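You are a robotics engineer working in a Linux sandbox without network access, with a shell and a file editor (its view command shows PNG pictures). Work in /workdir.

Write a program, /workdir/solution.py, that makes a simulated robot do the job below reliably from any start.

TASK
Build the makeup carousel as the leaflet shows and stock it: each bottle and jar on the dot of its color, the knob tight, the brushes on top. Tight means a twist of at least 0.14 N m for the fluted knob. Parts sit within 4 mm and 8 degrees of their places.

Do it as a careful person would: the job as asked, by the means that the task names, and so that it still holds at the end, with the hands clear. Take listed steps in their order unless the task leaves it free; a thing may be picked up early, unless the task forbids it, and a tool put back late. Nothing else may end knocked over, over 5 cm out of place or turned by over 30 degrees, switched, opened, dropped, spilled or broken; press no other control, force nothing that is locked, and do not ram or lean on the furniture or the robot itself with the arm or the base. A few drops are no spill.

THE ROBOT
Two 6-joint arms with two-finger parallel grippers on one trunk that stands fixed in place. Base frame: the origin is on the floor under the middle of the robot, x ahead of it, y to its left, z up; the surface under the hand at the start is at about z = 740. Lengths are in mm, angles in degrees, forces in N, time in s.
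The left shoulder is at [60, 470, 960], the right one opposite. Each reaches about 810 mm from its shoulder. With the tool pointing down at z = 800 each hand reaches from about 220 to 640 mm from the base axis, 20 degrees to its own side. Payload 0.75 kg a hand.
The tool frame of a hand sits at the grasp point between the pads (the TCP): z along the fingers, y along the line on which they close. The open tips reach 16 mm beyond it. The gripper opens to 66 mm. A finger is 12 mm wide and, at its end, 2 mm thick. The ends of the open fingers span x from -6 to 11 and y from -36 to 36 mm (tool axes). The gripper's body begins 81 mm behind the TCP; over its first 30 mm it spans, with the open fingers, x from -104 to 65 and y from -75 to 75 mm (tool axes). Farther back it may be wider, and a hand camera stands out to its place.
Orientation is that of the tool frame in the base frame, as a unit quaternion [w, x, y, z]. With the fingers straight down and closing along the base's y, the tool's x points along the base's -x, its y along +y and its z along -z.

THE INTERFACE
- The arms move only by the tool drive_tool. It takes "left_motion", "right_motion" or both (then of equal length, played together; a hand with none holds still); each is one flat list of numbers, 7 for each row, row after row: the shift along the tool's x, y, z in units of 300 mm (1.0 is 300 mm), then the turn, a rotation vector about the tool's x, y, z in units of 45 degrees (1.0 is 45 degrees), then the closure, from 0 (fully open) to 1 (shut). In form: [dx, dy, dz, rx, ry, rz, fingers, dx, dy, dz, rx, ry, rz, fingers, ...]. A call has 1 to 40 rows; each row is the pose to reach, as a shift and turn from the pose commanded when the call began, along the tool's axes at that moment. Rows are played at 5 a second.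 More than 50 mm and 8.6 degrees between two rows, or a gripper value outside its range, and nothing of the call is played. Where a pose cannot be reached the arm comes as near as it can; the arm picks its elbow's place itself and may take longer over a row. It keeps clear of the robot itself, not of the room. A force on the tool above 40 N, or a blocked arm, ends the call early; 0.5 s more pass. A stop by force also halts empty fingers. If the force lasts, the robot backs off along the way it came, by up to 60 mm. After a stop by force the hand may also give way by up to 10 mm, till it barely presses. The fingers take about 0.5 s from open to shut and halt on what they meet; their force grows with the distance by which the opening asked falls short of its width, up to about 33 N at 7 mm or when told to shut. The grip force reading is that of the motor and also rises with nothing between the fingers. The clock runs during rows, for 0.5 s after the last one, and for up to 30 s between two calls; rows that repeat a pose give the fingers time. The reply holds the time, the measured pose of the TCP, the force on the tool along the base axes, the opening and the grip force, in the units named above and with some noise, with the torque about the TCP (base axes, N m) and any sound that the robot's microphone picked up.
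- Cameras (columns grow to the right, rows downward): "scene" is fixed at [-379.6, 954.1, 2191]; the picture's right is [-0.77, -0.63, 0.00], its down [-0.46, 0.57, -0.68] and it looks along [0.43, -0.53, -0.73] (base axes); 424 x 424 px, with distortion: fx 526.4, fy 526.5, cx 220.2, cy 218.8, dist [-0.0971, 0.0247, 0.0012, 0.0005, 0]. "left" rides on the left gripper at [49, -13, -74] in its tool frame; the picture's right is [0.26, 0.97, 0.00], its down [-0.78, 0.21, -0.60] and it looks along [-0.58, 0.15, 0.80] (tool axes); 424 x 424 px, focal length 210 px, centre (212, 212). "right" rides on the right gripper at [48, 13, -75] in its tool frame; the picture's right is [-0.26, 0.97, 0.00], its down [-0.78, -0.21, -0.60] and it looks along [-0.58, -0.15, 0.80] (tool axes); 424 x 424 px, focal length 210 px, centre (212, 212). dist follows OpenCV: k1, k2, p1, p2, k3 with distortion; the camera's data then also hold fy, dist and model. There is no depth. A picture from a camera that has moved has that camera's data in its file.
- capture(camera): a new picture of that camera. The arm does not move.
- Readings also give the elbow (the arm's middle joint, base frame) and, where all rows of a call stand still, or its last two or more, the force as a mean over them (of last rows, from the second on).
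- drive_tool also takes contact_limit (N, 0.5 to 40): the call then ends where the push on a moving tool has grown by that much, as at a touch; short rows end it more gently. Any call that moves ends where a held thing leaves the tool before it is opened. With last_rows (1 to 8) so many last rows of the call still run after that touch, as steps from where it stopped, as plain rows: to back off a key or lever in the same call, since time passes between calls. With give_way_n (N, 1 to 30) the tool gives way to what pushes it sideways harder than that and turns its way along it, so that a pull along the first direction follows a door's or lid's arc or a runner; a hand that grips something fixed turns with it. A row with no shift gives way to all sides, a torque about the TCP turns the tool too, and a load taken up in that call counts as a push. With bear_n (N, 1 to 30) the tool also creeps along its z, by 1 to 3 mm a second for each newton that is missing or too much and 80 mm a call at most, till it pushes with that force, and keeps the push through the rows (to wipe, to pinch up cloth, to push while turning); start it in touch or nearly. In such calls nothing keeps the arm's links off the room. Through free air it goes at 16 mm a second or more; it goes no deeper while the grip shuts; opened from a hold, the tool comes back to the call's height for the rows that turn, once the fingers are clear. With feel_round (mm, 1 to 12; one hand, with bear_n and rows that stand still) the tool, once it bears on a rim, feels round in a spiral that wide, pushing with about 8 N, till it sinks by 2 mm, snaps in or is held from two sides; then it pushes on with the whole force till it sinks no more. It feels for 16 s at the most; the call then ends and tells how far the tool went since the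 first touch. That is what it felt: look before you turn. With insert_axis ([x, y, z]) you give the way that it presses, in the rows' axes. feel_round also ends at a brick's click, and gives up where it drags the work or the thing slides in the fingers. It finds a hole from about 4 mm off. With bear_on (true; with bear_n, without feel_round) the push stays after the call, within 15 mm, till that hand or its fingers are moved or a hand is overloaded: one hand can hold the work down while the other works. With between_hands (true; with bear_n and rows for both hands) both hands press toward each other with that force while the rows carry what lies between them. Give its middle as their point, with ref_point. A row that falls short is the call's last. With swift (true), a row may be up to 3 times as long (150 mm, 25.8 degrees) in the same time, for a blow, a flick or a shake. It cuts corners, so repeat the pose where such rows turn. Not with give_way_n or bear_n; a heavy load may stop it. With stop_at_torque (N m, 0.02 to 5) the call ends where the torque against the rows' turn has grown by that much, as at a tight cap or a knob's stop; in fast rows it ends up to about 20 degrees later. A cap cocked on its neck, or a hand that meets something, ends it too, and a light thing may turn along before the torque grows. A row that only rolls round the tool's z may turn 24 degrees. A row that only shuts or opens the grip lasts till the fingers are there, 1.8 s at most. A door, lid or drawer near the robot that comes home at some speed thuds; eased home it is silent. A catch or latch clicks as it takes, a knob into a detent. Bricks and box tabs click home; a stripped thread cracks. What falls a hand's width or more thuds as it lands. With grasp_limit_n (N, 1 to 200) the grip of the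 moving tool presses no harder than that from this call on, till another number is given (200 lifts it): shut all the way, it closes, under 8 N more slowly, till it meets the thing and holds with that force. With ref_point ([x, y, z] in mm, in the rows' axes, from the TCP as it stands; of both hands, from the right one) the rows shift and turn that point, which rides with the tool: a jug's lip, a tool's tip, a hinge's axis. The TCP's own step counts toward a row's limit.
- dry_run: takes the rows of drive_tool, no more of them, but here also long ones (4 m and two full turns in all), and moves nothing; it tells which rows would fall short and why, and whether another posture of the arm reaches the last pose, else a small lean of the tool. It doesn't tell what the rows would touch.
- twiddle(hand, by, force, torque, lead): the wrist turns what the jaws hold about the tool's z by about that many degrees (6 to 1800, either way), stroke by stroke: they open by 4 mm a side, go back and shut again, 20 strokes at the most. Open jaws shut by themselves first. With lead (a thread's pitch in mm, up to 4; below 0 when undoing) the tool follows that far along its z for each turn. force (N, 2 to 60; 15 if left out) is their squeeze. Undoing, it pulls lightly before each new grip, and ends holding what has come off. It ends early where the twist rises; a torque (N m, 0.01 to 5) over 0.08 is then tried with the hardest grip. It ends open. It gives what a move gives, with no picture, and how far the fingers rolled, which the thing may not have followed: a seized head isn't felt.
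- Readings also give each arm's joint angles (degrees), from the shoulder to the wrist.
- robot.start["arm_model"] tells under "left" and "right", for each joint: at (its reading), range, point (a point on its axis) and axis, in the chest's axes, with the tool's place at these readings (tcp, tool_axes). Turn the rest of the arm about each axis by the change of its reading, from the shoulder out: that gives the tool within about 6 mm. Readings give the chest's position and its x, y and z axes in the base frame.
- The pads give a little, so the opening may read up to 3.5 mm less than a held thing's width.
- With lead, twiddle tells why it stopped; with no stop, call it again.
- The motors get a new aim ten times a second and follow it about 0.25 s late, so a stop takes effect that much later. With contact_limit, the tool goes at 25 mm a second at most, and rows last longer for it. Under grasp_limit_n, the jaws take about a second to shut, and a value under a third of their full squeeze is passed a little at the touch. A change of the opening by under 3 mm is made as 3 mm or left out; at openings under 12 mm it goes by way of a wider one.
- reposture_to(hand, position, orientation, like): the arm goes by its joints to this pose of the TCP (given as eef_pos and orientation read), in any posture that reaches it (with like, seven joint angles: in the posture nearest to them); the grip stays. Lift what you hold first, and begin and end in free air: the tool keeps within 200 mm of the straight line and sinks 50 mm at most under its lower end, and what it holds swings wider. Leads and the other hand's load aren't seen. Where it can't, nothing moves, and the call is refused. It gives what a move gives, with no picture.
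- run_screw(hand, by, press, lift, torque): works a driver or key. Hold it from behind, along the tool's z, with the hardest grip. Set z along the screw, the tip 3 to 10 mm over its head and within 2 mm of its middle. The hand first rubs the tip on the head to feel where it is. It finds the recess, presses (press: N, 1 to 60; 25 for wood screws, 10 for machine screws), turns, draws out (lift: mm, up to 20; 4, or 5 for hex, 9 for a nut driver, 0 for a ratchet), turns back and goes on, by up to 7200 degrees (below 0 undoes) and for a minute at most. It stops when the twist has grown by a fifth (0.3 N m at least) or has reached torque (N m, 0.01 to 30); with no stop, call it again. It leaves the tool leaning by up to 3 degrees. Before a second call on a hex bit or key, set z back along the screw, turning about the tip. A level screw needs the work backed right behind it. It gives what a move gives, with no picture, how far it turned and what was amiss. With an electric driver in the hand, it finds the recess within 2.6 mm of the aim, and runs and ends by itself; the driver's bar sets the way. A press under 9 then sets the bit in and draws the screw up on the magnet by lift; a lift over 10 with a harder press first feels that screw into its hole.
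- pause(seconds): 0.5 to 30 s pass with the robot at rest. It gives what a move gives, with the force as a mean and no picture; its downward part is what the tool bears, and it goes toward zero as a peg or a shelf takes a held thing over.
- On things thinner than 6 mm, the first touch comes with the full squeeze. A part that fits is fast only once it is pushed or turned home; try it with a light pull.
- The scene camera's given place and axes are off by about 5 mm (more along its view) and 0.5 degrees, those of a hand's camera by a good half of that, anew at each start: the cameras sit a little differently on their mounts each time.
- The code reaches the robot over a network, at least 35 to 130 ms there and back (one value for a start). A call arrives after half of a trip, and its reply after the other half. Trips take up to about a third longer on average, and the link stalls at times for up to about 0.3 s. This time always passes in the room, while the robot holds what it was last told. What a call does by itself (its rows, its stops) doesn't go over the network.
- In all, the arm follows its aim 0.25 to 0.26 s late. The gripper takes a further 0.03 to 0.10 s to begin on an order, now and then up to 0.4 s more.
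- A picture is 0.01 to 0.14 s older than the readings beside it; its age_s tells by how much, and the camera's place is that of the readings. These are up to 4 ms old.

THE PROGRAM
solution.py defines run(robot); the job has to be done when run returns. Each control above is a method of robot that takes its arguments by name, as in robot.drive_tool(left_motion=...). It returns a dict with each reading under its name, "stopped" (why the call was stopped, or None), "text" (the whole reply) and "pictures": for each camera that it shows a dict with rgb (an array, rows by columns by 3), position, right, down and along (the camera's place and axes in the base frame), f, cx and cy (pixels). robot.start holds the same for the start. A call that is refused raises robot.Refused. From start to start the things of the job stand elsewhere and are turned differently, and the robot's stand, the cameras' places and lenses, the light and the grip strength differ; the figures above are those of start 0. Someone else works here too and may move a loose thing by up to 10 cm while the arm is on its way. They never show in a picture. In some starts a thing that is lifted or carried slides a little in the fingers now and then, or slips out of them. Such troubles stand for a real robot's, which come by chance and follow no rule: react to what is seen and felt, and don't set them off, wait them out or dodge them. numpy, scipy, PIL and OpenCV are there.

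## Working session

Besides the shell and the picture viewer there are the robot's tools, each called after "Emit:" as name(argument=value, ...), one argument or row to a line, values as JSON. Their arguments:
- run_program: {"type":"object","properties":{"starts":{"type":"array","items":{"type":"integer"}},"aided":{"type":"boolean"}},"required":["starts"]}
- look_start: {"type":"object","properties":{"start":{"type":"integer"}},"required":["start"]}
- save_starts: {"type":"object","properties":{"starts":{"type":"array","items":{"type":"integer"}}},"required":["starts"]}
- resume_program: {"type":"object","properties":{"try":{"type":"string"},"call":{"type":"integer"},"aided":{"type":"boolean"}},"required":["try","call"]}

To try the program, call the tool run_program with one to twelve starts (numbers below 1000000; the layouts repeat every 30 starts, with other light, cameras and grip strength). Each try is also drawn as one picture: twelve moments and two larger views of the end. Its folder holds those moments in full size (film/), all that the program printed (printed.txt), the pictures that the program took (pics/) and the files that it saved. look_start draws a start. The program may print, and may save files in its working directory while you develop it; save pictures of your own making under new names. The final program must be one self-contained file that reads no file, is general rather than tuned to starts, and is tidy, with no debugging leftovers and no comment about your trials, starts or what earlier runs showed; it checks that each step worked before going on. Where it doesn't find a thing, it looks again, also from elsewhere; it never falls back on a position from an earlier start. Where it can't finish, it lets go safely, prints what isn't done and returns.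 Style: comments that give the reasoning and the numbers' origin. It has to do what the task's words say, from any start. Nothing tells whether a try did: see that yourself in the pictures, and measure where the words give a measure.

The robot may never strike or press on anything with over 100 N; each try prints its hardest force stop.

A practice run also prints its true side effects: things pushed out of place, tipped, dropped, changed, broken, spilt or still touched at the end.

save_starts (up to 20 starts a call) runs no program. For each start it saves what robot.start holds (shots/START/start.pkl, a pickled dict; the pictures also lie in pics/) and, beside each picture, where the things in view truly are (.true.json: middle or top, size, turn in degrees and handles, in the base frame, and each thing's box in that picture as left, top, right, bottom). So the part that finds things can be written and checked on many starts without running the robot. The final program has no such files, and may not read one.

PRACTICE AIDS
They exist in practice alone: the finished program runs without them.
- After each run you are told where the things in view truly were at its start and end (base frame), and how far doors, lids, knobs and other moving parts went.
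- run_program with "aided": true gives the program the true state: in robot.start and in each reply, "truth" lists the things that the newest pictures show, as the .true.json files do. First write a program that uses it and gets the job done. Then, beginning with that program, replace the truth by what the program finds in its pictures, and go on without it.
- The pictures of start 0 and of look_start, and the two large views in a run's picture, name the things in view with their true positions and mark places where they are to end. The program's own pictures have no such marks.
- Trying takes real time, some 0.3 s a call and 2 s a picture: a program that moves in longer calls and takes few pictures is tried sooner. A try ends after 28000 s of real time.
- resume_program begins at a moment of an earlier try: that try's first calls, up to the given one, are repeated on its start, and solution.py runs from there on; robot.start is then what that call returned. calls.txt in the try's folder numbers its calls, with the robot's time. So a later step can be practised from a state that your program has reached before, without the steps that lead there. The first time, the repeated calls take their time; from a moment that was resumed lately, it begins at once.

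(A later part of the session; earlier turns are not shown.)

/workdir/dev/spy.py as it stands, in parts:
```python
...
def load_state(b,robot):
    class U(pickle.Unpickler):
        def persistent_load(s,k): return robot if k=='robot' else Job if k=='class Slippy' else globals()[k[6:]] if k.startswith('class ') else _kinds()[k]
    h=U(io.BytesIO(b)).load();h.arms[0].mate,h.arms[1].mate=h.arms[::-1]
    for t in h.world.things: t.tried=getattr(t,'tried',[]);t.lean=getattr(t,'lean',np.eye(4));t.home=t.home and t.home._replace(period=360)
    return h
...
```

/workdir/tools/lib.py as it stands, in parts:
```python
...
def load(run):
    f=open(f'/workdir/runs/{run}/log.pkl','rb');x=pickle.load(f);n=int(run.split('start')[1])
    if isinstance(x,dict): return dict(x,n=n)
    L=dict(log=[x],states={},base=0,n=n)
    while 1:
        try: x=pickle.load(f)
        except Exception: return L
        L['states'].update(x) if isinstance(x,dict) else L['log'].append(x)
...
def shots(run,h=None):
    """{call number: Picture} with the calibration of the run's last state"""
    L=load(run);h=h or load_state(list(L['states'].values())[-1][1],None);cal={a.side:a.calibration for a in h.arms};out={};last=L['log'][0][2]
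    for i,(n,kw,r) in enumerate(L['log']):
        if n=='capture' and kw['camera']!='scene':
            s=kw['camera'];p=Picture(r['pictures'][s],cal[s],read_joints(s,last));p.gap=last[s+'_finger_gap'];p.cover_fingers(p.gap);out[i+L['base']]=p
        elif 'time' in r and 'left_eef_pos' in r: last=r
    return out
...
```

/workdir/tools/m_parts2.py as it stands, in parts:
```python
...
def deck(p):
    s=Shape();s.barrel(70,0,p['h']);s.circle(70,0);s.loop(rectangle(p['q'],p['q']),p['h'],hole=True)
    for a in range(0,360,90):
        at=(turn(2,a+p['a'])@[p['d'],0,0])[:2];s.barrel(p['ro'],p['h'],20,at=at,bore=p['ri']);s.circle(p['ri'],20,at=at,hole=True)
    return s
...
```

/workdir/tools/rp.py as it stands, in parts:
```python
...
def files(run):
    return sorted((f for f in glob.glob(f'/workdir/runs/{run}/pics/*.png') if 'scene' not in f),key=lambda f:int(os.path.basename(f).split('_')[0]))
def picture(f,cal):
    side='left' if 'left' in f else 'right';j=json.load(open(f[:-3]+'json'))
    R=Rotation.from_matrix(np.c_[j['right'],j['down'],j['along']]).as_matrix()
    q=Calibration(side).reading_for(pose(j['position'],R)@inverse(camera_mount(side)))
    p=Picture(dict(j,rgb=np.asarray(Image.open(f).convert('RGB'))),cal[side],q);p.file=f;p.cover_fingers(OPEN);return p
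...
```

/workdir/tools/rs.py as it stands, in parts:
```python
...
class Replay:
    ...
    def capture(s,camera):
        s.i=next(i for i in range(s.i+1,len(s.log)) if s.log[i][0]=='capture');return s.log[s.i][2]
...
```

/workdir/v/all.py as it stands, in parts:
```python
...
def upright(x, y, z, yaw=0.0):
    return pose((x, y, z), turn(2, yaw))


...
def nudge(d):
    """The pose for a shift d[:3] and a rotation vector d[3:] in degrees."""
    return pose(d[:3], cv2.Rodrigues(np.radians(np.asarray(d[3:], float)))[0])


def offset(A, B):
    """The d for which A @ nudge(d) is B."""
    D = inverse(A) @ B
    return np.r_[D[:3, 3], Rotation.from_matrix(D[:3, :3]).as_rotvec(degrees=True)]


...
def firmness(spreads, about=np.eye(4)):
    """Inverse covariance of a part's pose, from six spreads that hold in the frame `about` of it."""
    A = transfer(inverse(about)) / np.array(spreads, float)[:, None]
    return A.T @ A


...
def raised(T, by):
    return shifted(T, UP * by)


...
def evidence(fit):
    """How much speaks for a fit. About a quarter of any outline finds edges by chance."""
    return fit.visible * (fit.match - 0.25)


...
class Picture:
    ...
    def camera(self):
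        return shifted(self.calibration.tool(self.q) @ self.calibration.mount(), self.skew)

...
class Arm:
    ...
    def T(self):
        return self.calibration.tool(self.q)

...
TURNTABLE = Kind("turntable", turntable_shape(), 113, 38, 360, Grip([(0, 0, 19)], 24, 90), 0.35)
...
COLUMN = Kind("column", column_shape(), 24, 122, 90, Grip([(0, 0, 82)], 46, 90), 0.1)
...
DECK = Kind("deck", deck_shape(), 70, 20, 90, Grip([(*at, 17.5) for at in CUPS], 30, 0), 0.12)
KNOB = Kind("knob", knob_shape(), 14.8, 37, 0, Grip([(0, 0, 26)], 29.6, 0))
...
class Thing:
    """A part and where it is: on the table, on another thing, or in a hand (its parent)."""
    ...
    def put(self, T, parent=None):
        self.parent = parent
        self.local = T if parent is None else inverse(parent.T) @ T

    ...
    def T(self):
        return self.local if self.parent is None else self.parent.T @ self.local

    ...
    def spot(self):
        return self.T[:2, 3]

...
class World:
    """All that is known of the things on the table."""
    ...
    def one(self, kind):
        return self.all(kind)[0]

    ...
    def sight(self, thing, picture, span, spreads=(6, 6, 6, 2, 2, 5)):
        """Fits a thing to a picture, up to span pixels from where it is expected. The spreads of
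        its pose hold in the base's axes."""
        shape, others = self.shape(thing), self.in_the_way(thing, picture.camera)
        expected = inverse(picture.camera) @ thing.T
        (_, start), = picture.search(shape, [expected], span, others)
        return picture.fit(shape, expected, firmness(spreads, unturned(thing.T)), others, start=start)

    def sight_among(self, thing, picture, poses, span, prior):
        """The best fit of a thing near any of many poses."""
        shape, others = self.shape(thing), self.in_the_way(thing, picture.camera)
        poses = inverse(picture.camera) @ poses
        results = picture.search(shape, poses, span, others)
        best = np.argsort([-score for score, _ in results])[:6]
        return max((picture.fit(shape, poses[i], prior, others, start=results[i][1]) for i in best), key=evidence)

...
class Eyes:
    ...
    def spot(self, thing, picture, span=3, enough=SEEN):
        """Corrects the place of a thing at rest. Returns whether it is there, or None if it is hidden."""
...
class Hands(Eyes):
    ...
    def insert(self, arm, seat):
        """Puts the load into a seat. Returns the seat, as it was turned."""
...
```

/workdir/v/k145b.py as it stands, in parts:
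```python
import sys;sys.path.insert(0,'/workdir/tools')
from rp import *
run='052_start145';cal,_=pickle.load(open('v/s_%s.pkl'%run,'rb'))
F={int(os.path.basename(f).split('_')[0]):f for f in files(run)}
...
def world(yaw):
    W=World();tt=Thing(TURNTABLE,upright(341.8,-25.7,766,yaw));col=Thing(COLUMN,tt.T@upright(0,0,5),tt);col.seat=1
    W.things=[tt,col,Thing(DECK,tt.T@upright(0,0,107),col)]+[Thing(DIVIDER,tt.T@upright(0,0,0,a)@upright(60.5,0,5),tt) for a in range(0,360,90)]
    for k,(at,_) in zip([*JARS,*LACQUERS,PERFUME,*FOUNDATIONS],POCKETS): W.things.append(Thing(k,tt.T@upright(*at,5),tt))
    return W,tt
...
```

```bash
cd /workdir; mv dev/res.py dev/res_old.txt; cat > solution.py <<'E'
def run(robot):
    r = robot.start
    for k in ('time', 'left_eef_pos', 'left_force', 'left_finger_gap', 'right_eef_pos', 'right_force'):
        print(k, r.get(k))
    for cam in ('scene', 'left', 'right'):
        r = robot.capture(camera=cam)
        print(cam, [(t['name'], t['centre'], t.get('yaw'), t.get('tilt')) for t in r.get('truth') or [] if 'deck' in t['name'] or 'knob' in t['name'] or 'divid' in t['name']])
E
```

```text
(no output)
```

Emit:
resume_program(
  try="052_start145",
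  call=692,
  aided=true,
)

```text
start 145: the program ran to its end; ended at 1284 s after 3 calls; force stops 0; side effects: car divider is still touched; picture: runs/053_start145/film.png
truly, at the start (base frame, mm): carousel foot middle [450.0, 112.0, 766.0], turned -99.0 degrees; glide ring middle [267.0, 64.0, 746.0], turned 59.0 degrees; big turntable middle [404.0, 418.0, 759.0], turned 9.0 degrees; nail lacquer middle [389.0, -158.0, 777.0], turned -52.0 degrees; nail lacquer middle [396.0, -77.0, 777.0], turned -125.0 degrees; balm jar middle [439.0, -413.0, 760.0], turned -60.0 degrees; balm jar middle [422.0, -216.0, 760.0], turned -85.0 degrees; foundation bottle middle [225.0, -78.0, 781.0], turned 158.0 degrees; foundation bottle middle [311.0, -121.0, 781.0], turned -47.0 degrees; perfume bottle middle [290.0, -386.0, 779.0], turned -122.0 degrees; grooved column middle [285.0, 167.0, 801.0], turned 61.0 degrees; divider middle [568.0, -310.0, 794.0], turned -23.0 degrees; divider middle [557.0, -336.0, 794.0], turned 157.0 degrees; divider middle [547.0, -362.0, 794.0], turned -23.0 degrees; divider middle [536.0, -387.0, 794.0], turned 157.0 degrees; top deck middle [566.0, -81.0, 750.0], turned -79.0 degrees
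truly, at the end (base frame, mm): big turntable middle [343.0, -25.0, 785.0], turned -112.0 degrees; nail lacquer middle [262.0, -33.0, 808.0], turned -154.0 degrees; nail lacquer middle [283.0, -80.0, 808.0], turned 169.0 degrees; balm jar middle [351.0, -106.0, 791.0], turned 96.0 degrees; balm jar middle [397.0, -85.0, 791.0], turned 162.0 degrees; perfume bottle middle [311.0, 45.0, 810.0], turned 68.0 degrees; grooved column middle [344.0, -25.0, 832.0], turned 158.0 degrees; divider middle [287.0, -3.0, 821.0], turned 159.0 degrees; divider middle [321.0, -82.0, 821.0], turned -112.0 degrees; top deck middle [344.0, -25.0, 883.0], turned -112.0 degrees; kabuki brush middle [226.0, 552.0, 775.0], turned -7.0 degrees; kabuki brush middle [235.0, 320.0, 775.0], turned -119.0 degrees; fluted knob middle [344.0, -25.0, 905.0], turned 141.0 degrees; divider holder middle [552.0, -349.0, 750.0], turned -23.0 degrees
time 1283.2
left_eef_pos [249.8, 16.3, 818.8]
left_force [-2.1, 7.7, 1.7]
left_finger_gap 2.8
right_eef_pos [303.4, -469.2, 1080.5]
right_force [2.8, 0.0, 1.0]
scene [('divider', [400.0, -48.0, 821.0], -22.0, 0), ('divider', [287.0, -3.0, 821.0], 159.0, 0), ('divider', [366.0, 32.0, 821.0], 68.0, 0), ('divider', [321.0, -82.0, 821.0], -112.0, 0), ('top deck', [344.0, -25.0, 883.0], -112.0, 0)]
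left [('divider', [400.0, -48.0, 821.0], -22.0, 0), ('divider', [287.0, -3.0, 821.0], 159.0, 0), ('divider', [366.0, 32.0, 821.0], 68.0, 0), ('divider', [321.0, -82.0, 821.0], -112.0, 0), ('top deck', [344.0, -25.0, 883.0], -112.0, 0)]
right [('divider', [287.0, -3.0, 821.0], 159.0, 0), ('divider', [321.0, -82.0, 821.0], -112.0, 0), ('top deck', [344.0, -25.0, 883.0], -112.0, 0), ('fluted knob', [344.0, -25.0, 905.0], 141.0, 0), ('divider holder', [552.0, -349.0, 750.0], -23.0, 0)]
```

Emit:
resume_program(
  try="052_start145",
  call=705,
  aided=true,
)

```text
start 145: the program ran to its end; ended at 1306 s after 3 calls; force stops 0; side effects: car divider is still touched; picture: runs/054_start145/film.png
truly, at the start (base frame, mm): carousel foot middle [450.0, 112.0, 766.0], turned -99.0 degrees; glide ring middle [267.0, 64.0, 746.0], turned 59.0 degrees; big turntable middle [404.0, 418.0, 759.0], turned 9.0 degrees; nail lacquer middle [389.0, -158.0, 777.0], turned -52.0 degrees; nail lacquer middle [396.0, -77.0, 777.0], turned -125.0 degrees; balm jar middle [439.0, -413.0, 760.0], turned -60.0 degrees; balm jar middle [422.0, -216.0, 760.0], turned -85.0 degrees; foundation bottle middle [225.0, -78.0, 781.0], turned 158.0 degrees; foundation bottle middle [311.0, -121.0, 781.0], turned -47.0 degrees; perfume bottle middle [290.0, -386.0, 779.0], turned -122.0 degrees; grooved column middle [285.0, 167.0, 801.0], turned 61.0 degrees; divider middle [568.0, -310.0, 794.0], turned -23.0 degrees; divider middle [557.0, -336.0, 794.0], turned 157.0 degrees; divider middle [547.0, -362.0, 794.0], turned -23.0 degrees; divider middle [536.0, -387.0, 794.0], turned 157.0 degrees; top deck middle [566.0, -81.0, 750.0], turned -79.0 degrees
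truly, at the end (base frame, mm): big turntable middle [344.0, -25.0, 785.0], turned -111.0 degrees; nail lacquer middle [263.0, -34.0, 808.0], turned -154.0 degrees; nail lacquer middle [284.0, -80.0, 808.0], turned 170.0 degrees; balm jar middle [352.0, -106.0, 791.0], turned 96.0 degrees; balm jar middle [398.0, -85.0, 791.0], turned 162.0 degrees; foundation bottle middle [424.0, -18.0, 813.0], turned 69.0 degrees; foundation bottle middle [403.0, 29.0, 812.0], turned -111.0 degrees; perfume bottle middle [310.0, 45.0, 810.0], turned 68.0 degrees; grooved column middle [344.0, -26.0, 832.0], turned 160.0 degrees; divider middle [402.0, -48.0, 821.0], turned -21.0 degrees; divider middle [288.0, -4.0, 821.0], turned 159.0 degrees; divider middle [365.0, 32.0, 821.0], turned 69.0 degrees; divider middle [321.0, -83.0, 821.0], turned -111.0 degrees; top deck middle [344.0, -21.0, 887.0], turned -94.0 degrees; kabuki brush middle [226.0, 552.0, 775.0], turned -7.0 degrees; kabuki brush middle [235.0, 320.0, 775.0], turned -119.0 degrees
time 1305.7
left_eef_pos [250.5, 14.8, 818.7]
left_force [-2.0, 4.3, 2.8]
left_finger_gap 2.8
right_eef_pos [344.2, -18.0, 964.4]
right_force [-3.2, -6.1, -1.7]
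scene [('divider', [402.0, -48.0, 821.0], -21.0, 0), ('divider', [288.0, -4.0, 821.0], 159.0, 0), ('divider', [365.0, 32.0, 821.0], 69.0, 0), ('divider', [321.0, -83.0, 821.0], -111.0, 0), ('top deck', [344.0, -21.0, 887.0], -94.0, 6)]
left [('divider', [402.0, -48.0, 821.0], -21.0, 0), ('divider', [288.0, -4.0, 821.0], 159.0, 0), ('divider', [365.0, 32.0, 821.0], 69.0, 0), ('divider', [321.0, -83.0, 821.0], -111.0, 0), ('top deck', [344.0, -21.0, 887.0], -94.0, 6)]
right [('divider', [402.0, -48.0, 821.0], -21.0, 0), ('divider', [288.0, -4.0, 821.0], 159.0, 0), ('divider', [365.0, 32.0, 821.0], 69.0, 0), ('divider', [321.0, -83.0, 821.0], -111.0, 0), ('top deck', [344.0, -21.0, 887.0], -94.0, 6)]
```

```bash
cat /workdir/v/lie0.txt /workdir/v/lie1.txt
```

```text
False 28 3 red lacquer [ 269. -553.] -79 215 >lac:r1 >lac:r1 >lac:r1 >lac:r1 ['no free way for the right arm.'] ['stow', 'set_down', 'bring', 'travel', 'route'] 37
59 of 60
False 17 0 column [230. 233.] 146 340 >fou:l0 >kno:l0 >bru:l1 >fou:l0 ['there was no way to move the column.'] ['stow'] 39
59 of 60
```

```bash
cd /workdir; cat > v/deck.py <<'E'
import sys;sys.path.insert(0,'/workdir/tools')
from rp import *
def see(W,deck,p):
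    fit=W.sight(deck,p,4,(5,5,3,0.5,0.5,4))
    poses=[raised(deck.T,4)@nudge((0,0,0,a,b,c)) for a,b,c in itertools.product((-5,0,5),(-5,0,5),range(-44,45,4))]
    amiss=W.sight_among(deck,p,poses,8,firmness((3,3,3,3,3,4)))
    return fit,amiss
def show(tag,W,deck,p):
    t0=time.time();fit,amiss=see(W,deck,p)
    print(tag,offset(deck.T,p.camera@fit.T).round(1),'%.2f %.2f'%(fit.match,fit.visible),'|',offset(deck.T,p.camera@amiss.T).round(1),'%.2f'%amiss.match,'ratio %.2f'%(evidence(amiss)/evidence(fit)),round(time.time()-t0,1))
run='052_start145';cal,_=pickle.load(open('v/s_%s.pkl'%run,'rb'))
F={int(os.path.basename(f).split('_')[0]):f for f in files(run)}
W=World();tt=Thing(TURNTABLE,upright(341.8,-25.7,766,248));col=Thing(COLUMN,tt.T@upright(0,0,5),tt);deck=Thing(DECK,tt.T@upright(0,0,107),col);knob=Thing(KNOB,deck.T@upright(0,0,13.8),deck)
W.things=[tt,col,deck,knob]
for i in (735,760,775,807,825,855,888): show(i,W,deck,picture(F[i],cal))
for run in sorted(glob.glob('runs/044_*'))[:10]:
    run=run[5:];L=load(run)
    if 'tight1' not in L['states']: continue
    h=load_state(L['states']['knob1'][1],None);a,b=L['states']['knob1'][0],L['states']['tight1'][0]
    S=shots(run,h);deck=h.world.one(DECK);ks=[k for k in S if a<k<b]
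    h.log=lambda *a:None;h.spot(h.world.one(TURNTABLE),S[ks[0]]);deck.put(deck.seat.T,deck.parent)
    for k in ks[1:2]+ks[2::3]+ks[-1:]: show(run+' %d'%k,h.world,deck,S[k])
E
python3 v/deck.py
```

```text
735 [-0.1  2.   2.8 -0.4  0.  -0.2] 0.88 0.68 | [-0.1  2.   2.9 -0.5  0.  -0.2] 0.88 ratio 1.00 1.4
760 [ 3.8  0.1  1.  -0.7  0.  -0.6] 0.41 0.65 | [-3.2  0.5  6.   1.2 -5.5 17.8] 0.88 ratio 4.00 1.4
775 [ 3.3 -0.   2.2 -0.5 -0.7  0.2] 0.43 0.54 | [-3.7  0.7  3.6 -3.8 -4.8 15.6] 0.66 ratio 2.36 1.3
807 [-0.6 -2.2  0.9 -0.9 -0.2  0.1] 0.45 0.49 | [-3.   0.9  2.  -2.9 -3.1  7.9] 0.65 ratio 2.00 1.2
825 [-0.5 -2.6  0.6 -0.8 -0.2  0.4] 0.46 0.52 | [-4.8  0.7  2.7  0.2 -5.3 11.5] 0.77 ratio 2.50 1.3
855 [ 0.3 -2.4  1.7  0.1 -0.1 -0.6] 0.34 0.53 | [ -1.7   2.1   3.3  -2.3  -0.9 -24.3] 0.62 ratio 4.19 1.2
888 [ 1.7  0.5  1.  -0.3 -1.1  0.2] 0.30 0.49 | [ -2.1   1.9   3.    0.1  -2.9 -36.4] 0.67 ratio 8.82 1.2
044_start110 769 [-1.7  0.5  1.   0.7 -1.   1.2] 0.68 0.64 | [-1.3  0.8  0.9  0.   0.2  3.7] 0.93 ratio 1.55 1.8
044_start110 784 [-2.   0.9  0.3  0.1  0.1  0.8] 0.94 0.51 | [-1.  -0.2  2.5 -0.5 -0.9  0.5] 0.72 ratio 0.65 1.5
044_start110 828 [-1.6  1.2  0.4  0.1  0.1 -0.1] 0.96 0.51 | [-1.4 -0.4  3.  -3.7  0.4 -0.1] 0.74 ratio 0.67 1.6
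044_start110 912 [-2.7  1.9  0.4  0.1  0.1  0. ] 0.95 0.50 | [-2.2  0.   3.2 -3.7  0.5 -0. ] 0.69 ratio 0.60 1.6
044_start110 923 [-2.1  1.8  0.4  0.2  0.1 -1.4] 0.96 0.49 | [-0.5  1.5  3.  -0.2 -3.2 -1.3] 0.73 ratio 0.65 1.6
044_start111 731 [-0.  -0.8  0.8 -0.2 -0.1  1.1] 0.94 0.62 | [-0.  -0.8  0.9 -0.2 -0.1  1.1] 0.94 ratio 1.00 1.7
044_start111 746 [-0.2 -0.6  0.4 -0.1 -0.1 -1. ] 0.98 0.48 | [-0.4  0.4  2.3  2.3 -0.6 -0.5] 0.75 ratio 0.67 1.6
044_start111 788 [ 0.  -0.7  0.5 -0.  -0.  -1.6] 0.98 0.46 | [ 1.6 -1.3  1.6  0.9  0.1 -3.7] 0.69 ratio 0.60 1.5
044_start111 865 [ 0.4 -1.5  0.4 -0.6 -0.5 -1.5] 0.89 0.45 | [ 2.5 -1.   3.1  1.2 -0.7 -3.1] 0.69 ratio 0.66 1.5
044_start111 879 [ 0.9 -1.6  0.4 -0.1  0.   0.1] 0.70 0.45 | [ 0.9 -1.5  0.7  0.4  0.  -3.6] 0.91 ratio 1.45 1.5
044_start112 738 [-1.4 -2.   0.9  0.2  0.1 -0.7] 0.94 0.65 | [-1.4 -2.   0.9  0.3  0.1 -0.7] 0.94 ratio 1.00 1.8
044_start112 753 [-1.7 -2.1  0.3  0.2 -0.1 -1. ] 0.95 0.46 | [-1.5 -3.6  0.1  2.1 -0.1 -2.7] 0.78 ratio 0.74 1.5
044_start112 792 [-2.  -1.7  0.2 -0.7  0.9  0.4] 0.75 0.46 | [-1.8 -2.   1.4 -1.8  0.3  0.4] 0.77 ratio 1.03 1.5
044_start112 873 [-1.9 -2.2  0.4 -0.9  1.   0.4] 0.78 0.44 | [-3.6 -3.   1.2 -0.6 -2.2 -2.7] 0.76 ratio 0.97 1.4
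044_start112 885 [-1.7 -1.8 -0.4 -0.5  0.7 -0.1] 0.74 0.44 | [-1.3 -2.9  0.4 -0.8  2.5  0. ] 0.79 ratio 1.13 1.5
044_start113 733 [2.3 1.4 1.  0.2 0.3 2.1] 0.93 0.64 | [2.4 1.4 1.  0.2 0.4 2.2] 0.93 ratio 1.00 1.8
044_start113 747 [ 1.7  1.6  0.4  0.7 -0.6  0.9] 0.89 0.46 | [ 1.2  0.8  1.5  0.  -1.4 -0.1] 0.84 ratio 0.90 1.5
044_start113 789 [ 3.1  1.7  0.4  0.3  0.2 -0.9] 0.96 0.47 | [ 3.1  1.7  0.5  0.3  0.2 -0.9] 0.96 ratio 1.00 1.5
044_start113 882 [ 2.3  2.1  0.6  0.1 -1.3 -0.6] 0.79 0.46 | [ 3.3  1.1  1.5 -1.   0.2 -1.2] 0.81 ratio 1.03 1.5
044_start113 897 [ 2.7  2.1  0.7 -0.1 -0.9 -1.6] 0.81 0.45 | [ 5.   1.2  1.2 -0.6  2.1 -0.7] 0.77 ratio 0.93 1.4
044_start114 671 [-0.5  0.1  1.1 -0.3  0.4 -2.9] 0.86 0.63 | [-0.5  0.   1.1 -0.2  0.3 -3. ] 0.94 ratio 1.11 1.5
044_start114 687 [-0.4 -0.2  0.7 -0.3  0.5 -0.5] 0.72 0.49 | [-0.5 -0.3  0.5 -0.1  0.3 -4. ] 0.97 ratio 1.54 1.4
044_start114 729 [-0.9 -0.6  0.1  0.3  0.4 -0.9] 0.69 0.48 | [ 0.2 -0.6  2.5 -0.6 -3.1 -5. ] 0.78 ratio 1.16 1.4
044_start114 831 [-0.5 -1.1  0.4  0.1  0.1 -1.2] 0.68 0.47 | [-1.1 -2.1  1.1  0.5 -0.7 -7.6] 0.73 ratio 1.10 1.3
044_start114 844 [-0.6 -1.3  0.4  0.4  0.3 -1.3] 0.70 0.46 | [-1.6 -1.9  1.3 -0.  -1.3 -7.5] 0.76 ratio 1.13 1.4
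044_start115 803 [ 1.4 -0.8  1.3 -0.3  0.4 -1.1] 0.88 0.63 | [ 1.4 -0.8  1.3 -0.3  0.5 -1.1] 0.89 ratio 1.01 1.5
044_start115 818 [ 1.4 -0.9  0.8 -0.1  0.5 -1.4] 0.96 0.47 | [ 2.4 -1.4  0.8  0.8  1.9 -3.4] 0.74 ratio 0.68 1.3
044_start115 863 [ 1.  -0.4  1.  -0.6 -1.3 -0.9] 0.73 0.47 | [ 1.9 -0.6  0.7 -0.1  0.5 -2.8] 0.93 ratio 1.39 1.3
044_start115 925 [ 1.7 -0.4  0.7 -0.2  0.2  0.5] 0.70 0.45 | [ 1.8 -0.5  0.8 -0.1  0.5 -3.3] 0.93 ratio 1.52 1.3
044_start115 939 [ 2.1 -0.8  0.9 -0.2  0.6  0.3] 0.68 0.46 | [ 2.1 -0.8  1.  -0.1  0.5 -3.6] 0.96 ratio 1.64 1.3
044_start116 718 [-1.8  0.3  1.  -0.2 -0.5 -0.6] 0.71 0.59 | [-1.7  0.4  1.  -0.4 -0.3 -4.4] 0.94 ratio 1.51 1.5
044_start116 732 [-1.7  0.1  0.3 -0.5 -0.1  0. ] 0.70 0.44 | [-0.7  0.   2.5 -0.5 -3.2 -4.1] 0.76 ratio 1.10 1.3
044_start116 773 [-2.   0.2  0.3 -0.5  0.  -1.1] 0.70 0.43 | [-1.4 -1.1  2.6  1.1 -2.8 -7.2] 0.70 ratio 0.96 1.3
044_start116 851 [-2.   0.2 -0.2 -0.7  0.2 -1.2] 0.67 0.45 | [-1.  -0.9  2.8  1.5 -3.2 -7.1] 0.71 ratio 1.03 1.3
044_start116 866 [-2.1  0.3  0.2 -0.6  0.1 -1.6] 0.72 0.43 | [-1.4 -1.2  3.3  0.2 -2.4 -7.5] 0.69 ratio 0.88 1.3
044_start117 779 [-0.5  1.2  1.2 -0.2 -0.8 -1.5] 0.71 0.62 | [-0.3  1.2  1.3 -0.1 -0.1 -3.2] 0.93 ratio 1.47 1.5
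044_start117 795 [-0.2  1.2  0.4 -0.3  0.  -0.9] 0.76 0.52 | [-0.3  1.2  0.6 -0.2 -0.  -4.4] 0.94 ratio 1.33 1.4
044_start117 835 [ 0.9  0.4  0.3 -0.4  0.  -0.4] 0.75 0.50 | [ 0.8  0.3  0.6 -0.1  0.  -4.1] 0.94 ratio 1.34 1.3
044_start117 911 [ 1.1  0.2  0.4 -0.1 -0.1 -1.2] 0.77 0.48 | [ 1.1  0.2  0.5 -0.1  0.  -5. ] 0.96 ratio 1.33 1.4
044_start117 925 [ 0.9  0.2  0.4 -0.1 -0.  -1.9] 0.73 0.49 | [ 1.8 -0.3  2.6  1.3 -1.4 -7.4] 0.77 ratio 1.05 1.3
044_start118 724 [-0.2 -1.3  0.5  0.4 -0.   1.9] 0.90 0.65 | [-0.2 -1.3  0.5  0.5 -0.1  1.9] 0.91 ratio 1.00 1.5
044_start118 740 [-0.1 -1.   0.2  0.3 -0.1 -0.3] 0.98 0.48 | [-0.1 -1.   0.2  0.3 -0.1 -0.3] 0.98 ratio 0.99 1.4
044_start118 779 [ 0.5 -1.7  0.1  0.4  0.4 -2.2] 0.90 0.47 | [-1.1 -0.9  1.3 -0.9  0.1 -4.5] 0.78 ratio 0.81 1.4
044_start118 883 [ 0.1 -1.6  0.2  0.  -0.3  0. ] 0.76 0.45 | [-0.9 -1.3  2.5 -0.2  3.  -4.2] 0.79 ratio 1.01 1.3
044_start118 895 [-0.  -1.8  0.2  0.4 -0.1 -0.5] 0.74 0.44 | [-1.  -1.5  1.7 -0.1  1.3 -4.4] 0.81 ratio 1.11 1.3
044_start119 676 [-1.7 -1.9  1.   0.2  0.1  2.1] 0.90 0.65 | [-1.7 -1.9  1.   0.3  0.   2.1] 0.90 ratio 1.00 1.5
044_start119 690 [-1.6 -1.5  0.5  0.4  0.1  0.4] 0.96 0.47 | [-1.3 -1.6  0.9  0.5 -0.5  0.3] 0.82 ratio 0.80 1.2
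044_start119 733 [-1.9 -1.7  0.8 -0.3  0.5 -0.7] 0.87 0.46 | [-1.5 -1.6  1.1 -0.9  1.3 -3.1] 0.77 ratio 0.85 1.2
044_start119 811 [-2.  -1.8  0.8 -1.   0.5 -0.4] 0.80 0.46 | [-1.4 -2.7  1.7 -2.5  1.7 -0.4] 0.68 ratio 0.76 1.1
044_start119 826 [-2.1 -2.5  0.3 -0.1  0.2  0. ] 0.71 0.46 | [-2.1 -3.2  1.3 -0.7  0.1 -3.5] 0.77 ratio 1.11 1.1
```

```bash
cd /workdir && ls && wc -l src/*.py
```

```text
dev
pics
runs
shots
solution.py
src
start0
tools
v
   117 src/a_head.py
   160 src/b_shape.py
   214 src/c_parts.py
   231 src/d_view.py
    87 src/e_kin.py
    87 src/f_cal.py
   192 src/g_arm.py
   225 src/h_find.py
   321 src/i_world.py
   328 src/j_plan.py
   413 src/k_hands.py
   344 src/l_job.py
  2719 total
```

```bash
cd /workdir && cat src/l_job.py
```

```text
# -------------------------------------------------------------------------------- the job

COMFORT = 4.0   # plans that cost more are at the edge of the reach: the thing is moved nearer first
THREAD = 6.9    # how far above the deck the knob rests on the stud before it is turned
STROKE = 150    # how far the wrist rolls each way to turn the knob
TIGHT = 0.2     # N m: the 0.14 that is asked for, and twice the error of the wrist's measure


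class Job(Hands):
    """The steps of the leaflet."""

    def __init__(self, robot):
        super().__init__(robot)
        self.tight = False
        self.patience = 40   # troubles in all; steps lie within steps, and their tries would multiply

    def persist(self, step, thing, *details):
        """Does a step; after a trouble, puts things in order, looks again and tries anew."""
        for attempt in range(7):
            try:
                if attempt:
                    self.recover(thing)
                return step(thing, *details)
            except Trouble as trouble:
                print("Try %d with the %s: %s." % (attempt + 1, thing.name, trouble))
                self.seen()
            self.patience -= 1
            if self.patience <= 0:
                break
        raise Trouble("the %s would not go into its place" % thing.name)

    def recover(self, thing):
        for arm in self.arms:
            if not (arm.grips and arm.held is thing and thing.home):   # a divider is hard to put back
                self.empty(arm)
        if thing.home and thing.parent is thing.home.host:
            found = self.find_in_rack(thing)
        else:
            found = thing.parent is not None or self.find_again(thing)
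        if not found:
            raise Trouble("the %s is not to be found" % thing.name)

    def empty(self, arm):
        """Frees a hand, whether it still has its load or has lost it."""
        thing = arm.held
        if thing and not arm.grips and thing.home:   # anywhere else, a divider is too flat to be taken
            self.release(arm, thing.home.T, thing.home.host)
        elif thing and not arm.grips:
            self.release(arm, upright(*thing.spot, TABLE_Z, yaw_of(thing.T)))
        elif thing and thing.home:
            self.insert(arm, thing.home)
        elif thing:
            seats = self.planner.parking(thing, arm, arm)
            seat = next((seat for seat in seats if self.planner.best_turn(arm, seat)), thing.origin)
            if seat is None:
                raise Trouble("there is no place to put the " + thing.name)
            self.set_down(arm, seat)

    def stow(self, thing, seat=None, avoid=()):
        """Puts a thing elsewhere on the table; with a seat, where an arm can take it on to that."""
        way = self.planner.stowage(thing, seat, avoid) or (thing.lies and self.planner.relaying(thing))
        if not way:
            self.make_room(thing)
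            raise Trouble("there was no way to move the " + thing.name)
        plan, parking = way
        self.log("stow", thing.name, plan.arm.side, round(plan.cost, 1), parking.T[:2, 3], round(180 - lean_of(plan.grasp)))
        self.pick(thing, plan)
        self.set_down(plan.arm, parking)

    def make_room(self, thing):
        """Takes away the neighbour that hems a thing in the most: the nearer and taller, the more."""
        middle, avoid = thing.disc[0], [(thing.disc[0], 85)]   # the hand is 160 mm wide
        others = [t for t in self.world.loose() if t is not thing and t.kind not in (FOOT, EMPTY_RACK)]
        for other in sorted(others, key=lambda t: norm(t.spot - middle) - t.kind.radius - t.kind.height / 2)[:3]:
            if self.planner.stowage(other, None, avoid):
                return self.persist(self.stow, other, None, avoid)

    def put_back(self, divider):
        """Stands a divider upright in its slot. For that, it may be held by the corner that is to meet the column."""
        plan = self.planner.plan(divider, divider.home)
        if plan:
            self.pick(divider, plan)
            self.insert(plan.arm, divider.home)
            self.recover(divider)

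    def prepare(self, thing, seat):
        """A plan that takes a thing to a seat, after standing it up or moving it nearer if need be."""
        for _ in range(3):
            if thing.lies:
                self.stow(thing, seat)
        plan = None if thing.lies else self.planner.plan(thing, seat)
        if thing.parent is None and (plan is None or plan.cost > COMFORT):
            self.stow(thing, seat)
            plan = self.planner.plan(thing, seat)
        elif thing.home and plan is None and norm(offset(thing.home.T, thing.T)) > 2:
            self.put_back(thing)
            plan = self.planner.plan(thing, seat)
        if plan is None:
            raise Trouble("neither arm can bring the %s to its place" % thing.name)
        self.log("plan", thing.name, plan.arm.side, round(plan.cost, 1), round(180 - lean_of(plan.grasp)))
        return plan

    def place_foot(self, foot):
        """Clears a site that both arms reach well, and slides the foot there."""
        spot, blockers = self.planner.site()
        for thing in blockers:
            self.persist(self.stow, thing)
        if norm(spot - foot.spot) > 1:
            seat = Seat(None, upright(*spot, TABLE_Z))
            plan = self.planner.plan(foot, seat, lift=30)
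            if plan is None:
                raise Trouble("neither arm can move the foot")
            arm = plan.arm
            self.pick(foot, plan)
            try:
                # An outstretched arm cannot lift it, but takes off some of its weight.
                seat = self.planner.best_turn(arm, seat, lift=30) or seat
                arm.line(raised(arm.T, 4), 4, free=False)
                arm.line(self.at(arm, seat, 4), 7, free=False)
                arm.line(self.at(arm, seat, 0), 4, free=False)
                self.log("slid", offset(seat.T, foot.T), arm.reply[arm.side + "_force"])
            finally:
                self.release(arm, upright(*foot.spot, TABLE_Z, yaw_of(foot.T)))
            if not self.spot(foot, arm.look(), 8) or norm(spot - foot.spot) > 15:
                raise Trouble("the foot has not come along")
        self.planner.keep_clear = [(foot.spot, TURNTABLE.radius + 25)]

    def check_foot(self, arm, foot):
        """Looks at the foot with the arm whose load is going to hide it."""
        if not self.spot(foot, self.view(arm, foot.T[:3, 3], 260), 8):
            if not self.find_again(foot):
                raise Trouble("the foot is not to be found")
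            self.persist(self.place_foot, foot)
            raise Trouble("the foot had been moved")

    def fit(self, thing, seat):
        """Takes a thing, from wherever it is, into its seat, and checks that it is there."""
        arm = thing.parent if thing.parent in self.arms else self.planner.nearer_arm(thing.spot)
        if thing.seat is None:
            if arm.held and not self.planner.best_turn(arm, seat):
                self.empty(arm)
            if arm.held is None:
                plan = self.prepare(thing, seat)
                arm = plan.arm
                if seat.guide.kind is FOOT and thing.parent is None:
                    self.check_foot(arm, seat.guide)
                self.pick(thing, plan)
            thing.seat = self.insert(arm, seat)
        self.check_seated(arm, thing)

    def check_seated(self, arm, thing):
        seat, amiss = thing.seat, []
        for turned in (None, 60, -60, 0):
            picture = arm.watcher.look() if turned is None else self.view(arm, thing.ball[0], 210, turned)
            verdict = self.see_seated(thing, picture)
            if verdict is True:
                return
            amiss += [] if verdict is None else [verdict]
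        thing.seat = None
        if len(amiss) > 1:
            thing.put(amiss[-1], seat.host)
            raise Trouble("the %s does not sit right" % thing.name)
        thing.put(upright(*thing.spot, TABLE_Z))
        if not thing.home and self.find_again(thing):
            raise Trouble("the %s has fallen onto the table" % thing.name)
        thing.seat = seat
        thing.put(seat.T, seat.host)
        print("The %s was put in its place, but cannot be made out there." % thing.name)

    def fit_all(self, things, seats):
        """Fills seats with things that are all alike."""
        things, seats = list(things), list(seats)
        while things:
            plans = [[self.planner.plan(thing, seat) for seat in seats] for thing in things]
            costs = np.array([[plan.cost if plan else 100 for plan in row] for row in plans])
            # Of the best pairing, the hardest pair that has a plan goes first, while there is room.
            i, j = max(zip(*linear_sum_assignment(costs)), key=lambda pair: costs[pair] % 100)
            thing = things.pop(i)
            self.persist(self.fit, thing, seats.pop(j))
            self.mark(thing.name)

    def pockets(self, turntable):
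        """The pocket for each kind of bottle and jar, by the colour of its dot."""
        pictures, seats = [p for arm in self.arms for p in self.gauge(arm, turntable)], {}
        for kinds in (JARS, LACQUERS, [PERFUME], FOUNDATIONS):
            dots = [at for at, name in POCKETS if kinds[0].name.endswith(name)]
            if kinds in TWINS:
                dots = by_paint(kinds, dots, [self.world.dot_colour(at, pictures) for at in dots])
            for kind, at in zip(kinds, dots):
                seats[kind] = Seat(turntable, upright(*at, FLOOR), kind.period, POCKET_TOP - FLOOR, turntable)
        return seats

    @contextlib.contextmanager
    def braced(self, arm):
        """An arm pinches a divider meanwhile, so that the carousel cannot turn."""
        divider, grasp = self.planner.brace(arm)
        self.travel(arm, divider.T @ grasp @ pose((0, 0, -70)))
        arm.open_to(OPEN)
        self.spot(self.world.one(TURNTABLE), arm.look())
        arm.open_to(BRACE_GAP)
        try:
            arm.line(divider.T @ grasp @ pose((0, 0, -25)), 10)
            arm.line(divider.T @ grasp, 6)
            arm.settle(divider.T @ grasp, PAD, (2, 2, 3, 3, 3, 3), 2)
            arm.shut()
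            self.log("brace", arm.gap, 180 - lean_of(grasp))
            if not 1.2 < arm.gap < 6:
                raise Trouble("the fingers missed the divider")
            yield
        finally:
            arm.open_to(BRACE_GAP)
            arm.line(divider.T @ grasp @ pose((0, 0, -70)), 10)

    def knob_height(self, knob, picture):
        """Sees how far above the deck the knob is on its stud."""
        deck, fits = knob.parent, []
        # Screwing down in a hand that stays put, the knob may draw the column and the deck up.
        seen = picture.camera @ self.world.sight(deck, picture, 4, (5, 5, 3, 0.5, 0.5, 4)).T
        deck.slide(seen)
        for height in (-1, 3, THREAD):
            knob.local = upright(0, 0, DECK_FLOOR + height)
            fits.append(self.world.sight(knob, picture, 1, (0.5, 0.5, 2, 0.5, 0.5, 5)))
        fit = max(fits, key=evidence)
        z = (picture.camera @ fit.T)[2, 3]
        knob.local = upright(0, 0, z - deck.T[2, 3])
        self.log("knob", round(z - seen[2, 3] - DECK_FLOOR, 1), round(fit.match, 2), round(seen[2, 3] - deck.T[2, 3], 1))
        if fit.match < 0.5:
            raise Trouble("the knob is not on its stud")
        return z - seen[2, 3] - DECK_FLOOR

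    def stroke(self, arm, friction, step):
        """Turns the knob as far as the wrist goes. Returns whether it has become tight."""
        twists = [0]
        while arm.aim[5] < STROKE:
            # Once it bears on the deck, the twist grows by up to 0.025 N m a degree.
            angle = min(arm.aim[5] + (4 if twists[-1] > 0.07 else step), STROKE + 8)
            twists.append(arm.roll(angle) - friction)
            self.log("twist", round(arm.aim[5]), round(twists[-1], 2))
            # A weak grip may slip before it gets to TIGHT, and then keeps its twist a long way.
            if min(twists[-2:]) > TIGHT or min(twists[-6:]) > TIGHT - 0.035:
                return True
        return False

    def tighten(self, knob):
        helper, arm = self.arms

        def on_knob(above):
            q = arm.reading_for(leaning(carry(knob.T, UP * (KNOB.grip.points[0][2] + PAD[2] + above)), 0, 0))
            return arm.calibration.tool(np.r_[q[:5], -STROKE])

        self.park(arm)
        with self.braced(helper):
            self.travel(arm, on_knob(45))
            arm.open_to(KNOB.grip.width + 18)
            try:
                friction = np.median([arm.roll(angle - STROKE) for angle in range(10, 80, 10)])
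                self.log("friction", round(friction, 3))
                arm.roll(-STROKE)
                height = self.knob_height(knob, arm.look())
                arm.line(on_knob(0), 8)
                for _ in range(16):   # twice as many strokes as the thread is long
                    arm.settle(on_knob(0), PAD * (0, 0, 1), (1.7, 1.7, 3, 1.5, 1.5, 10), 3)
                    arm.shut()
                    tight = self.stroke(arm, friction, 43 if height > 2.5 else 12)
                    arm.roll(arm.q[5])
                    if tight:   # this seats the column, in case it was drawn up
                        arm.line(raised(arm.T, -4), 4, free=False)
                        arm.relax()
                    arm.open_to(KNOB.grip.width + 14)
                    arm.roll(-STROKE)
                    height = self.knob_height(knob, arm.look())
                    if tight and height < 1.5:
                        knob.seat, self.tight = knob.seat._replace(local=knob.local), True
                        return
                raise Trouble("the knob does not get tight")
            finally:
                arm.open_to(KNOB.grip.width + 14)
                arm.line(raised(arm.T, 45), 12)
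                self.park(arm)

    def find_kit(self):
        for aside in (0, 20, -20):
            try:
                return self.survey(aside)
            except Trouble as trouble:
                print("Looking over the table: %s." % trouble)
        raise Trouble("the kit is not all to be found")

    def build(self):
        self.find_kit()
        self.mark("survey")
        one, every = self.world.one, self.world.all
        foot, turntable, column, deck = one(FOOT), one(TURNTABLE), one(COLUMN), one(DECK)
        self.persist(self.place_foot, foot)
        self.mark("foot")
        self.fit_all(every(RING), [Seat(foot, upright(0, 0, 14), 0, 37, foot, 2.6)])
        # Turned so that the left hand can later hold a divider with an easy wrist.
        yaw = heading(SHOULDER["left"][:2] - foot.spot) - 52 - yaw_of(foot.T)
        self.fit_all([turntable], [Seat(foot, upright(0, 0, 26, yaw), 90, 25, foot, 2.6)])
        for kind, seat in self.persist(self.pockets, turntable).items():
            self.fit_all(every(kind), [seat])
        self.fit_all([column], [Seat(turntable, upright(0, 0, FLOOR), 90, 32, turntable)])
        grooves = [upright(0, 0, 0, yaw) @ upright(60.5, 0, FLOOR) for yaw in range(0, 360, 90)]
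        self.fit_all(every(DIVIDER), [Seat(turntable, T, 360, 100, turntable, chamfer=3.5) for T in grooves])
        self.fit_all([deck], [Seat(column, upright(0, 0, 102), 90, 5, turntable)])
        self.fit_all(every(KNOB), [Seat(deck, upright(0, 0, DECK_FLOOR + THREAD), 0, 7.2, deck)])
        self.persist(self.tighten, one(KNOB))
        self.mark("tight")
        self.fit_all(every(BRUSH), [Seat(deck, upright(*at, DECK_FLOOR), 0, 13, deck, chamfer=4.5) for at in CUPS])
        for brush in every(BRUSH):   # a hand may have brushed against one of the earlier ones
            self.persist(self.fit, brush, brush.seat)

    def leave(self):
        """Empties both hands and takes them clear."""
        for arm in self.arms:
            try:
                self.empty(arm)
            except Trouble:
                if arm.held:   # straight down, onto whatever is there
                    with contextlib.suppress(Trouble):
                        self.lower(arm, Seat(None, pose((*arm.held.spot, TABLE_Z), arm.held.T[:3, :3])))
                    self.release(arm, arm.held.T)
        for arm in self.arms:
            if self.world.table:
                self.park(arm)

    def undone(self):
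        """What is not done yet."""
        if self.world.table is None:
            return ["nothing is built"]
        parts = [t.name for t in self.world.things if t.seat is None and t.kind not in (FOOT, EMPTY_RACK)]
        return ["the %s is not in its place" % name for name in parts] + ["the knob is not tight"] * (not self.tight)


def run(robot):
    job = Job(robot)
    for phase in (job.build, job.leave):
        try:
            phase()
        except Exception as trouble:   # whatever it is, the hands still have to let go
            print("Giving up: %s." % trouble)
    print("Not done: " + "; ".join(job.undone()) + "." if job.undone() else "The carousel is built and stocked.")
```

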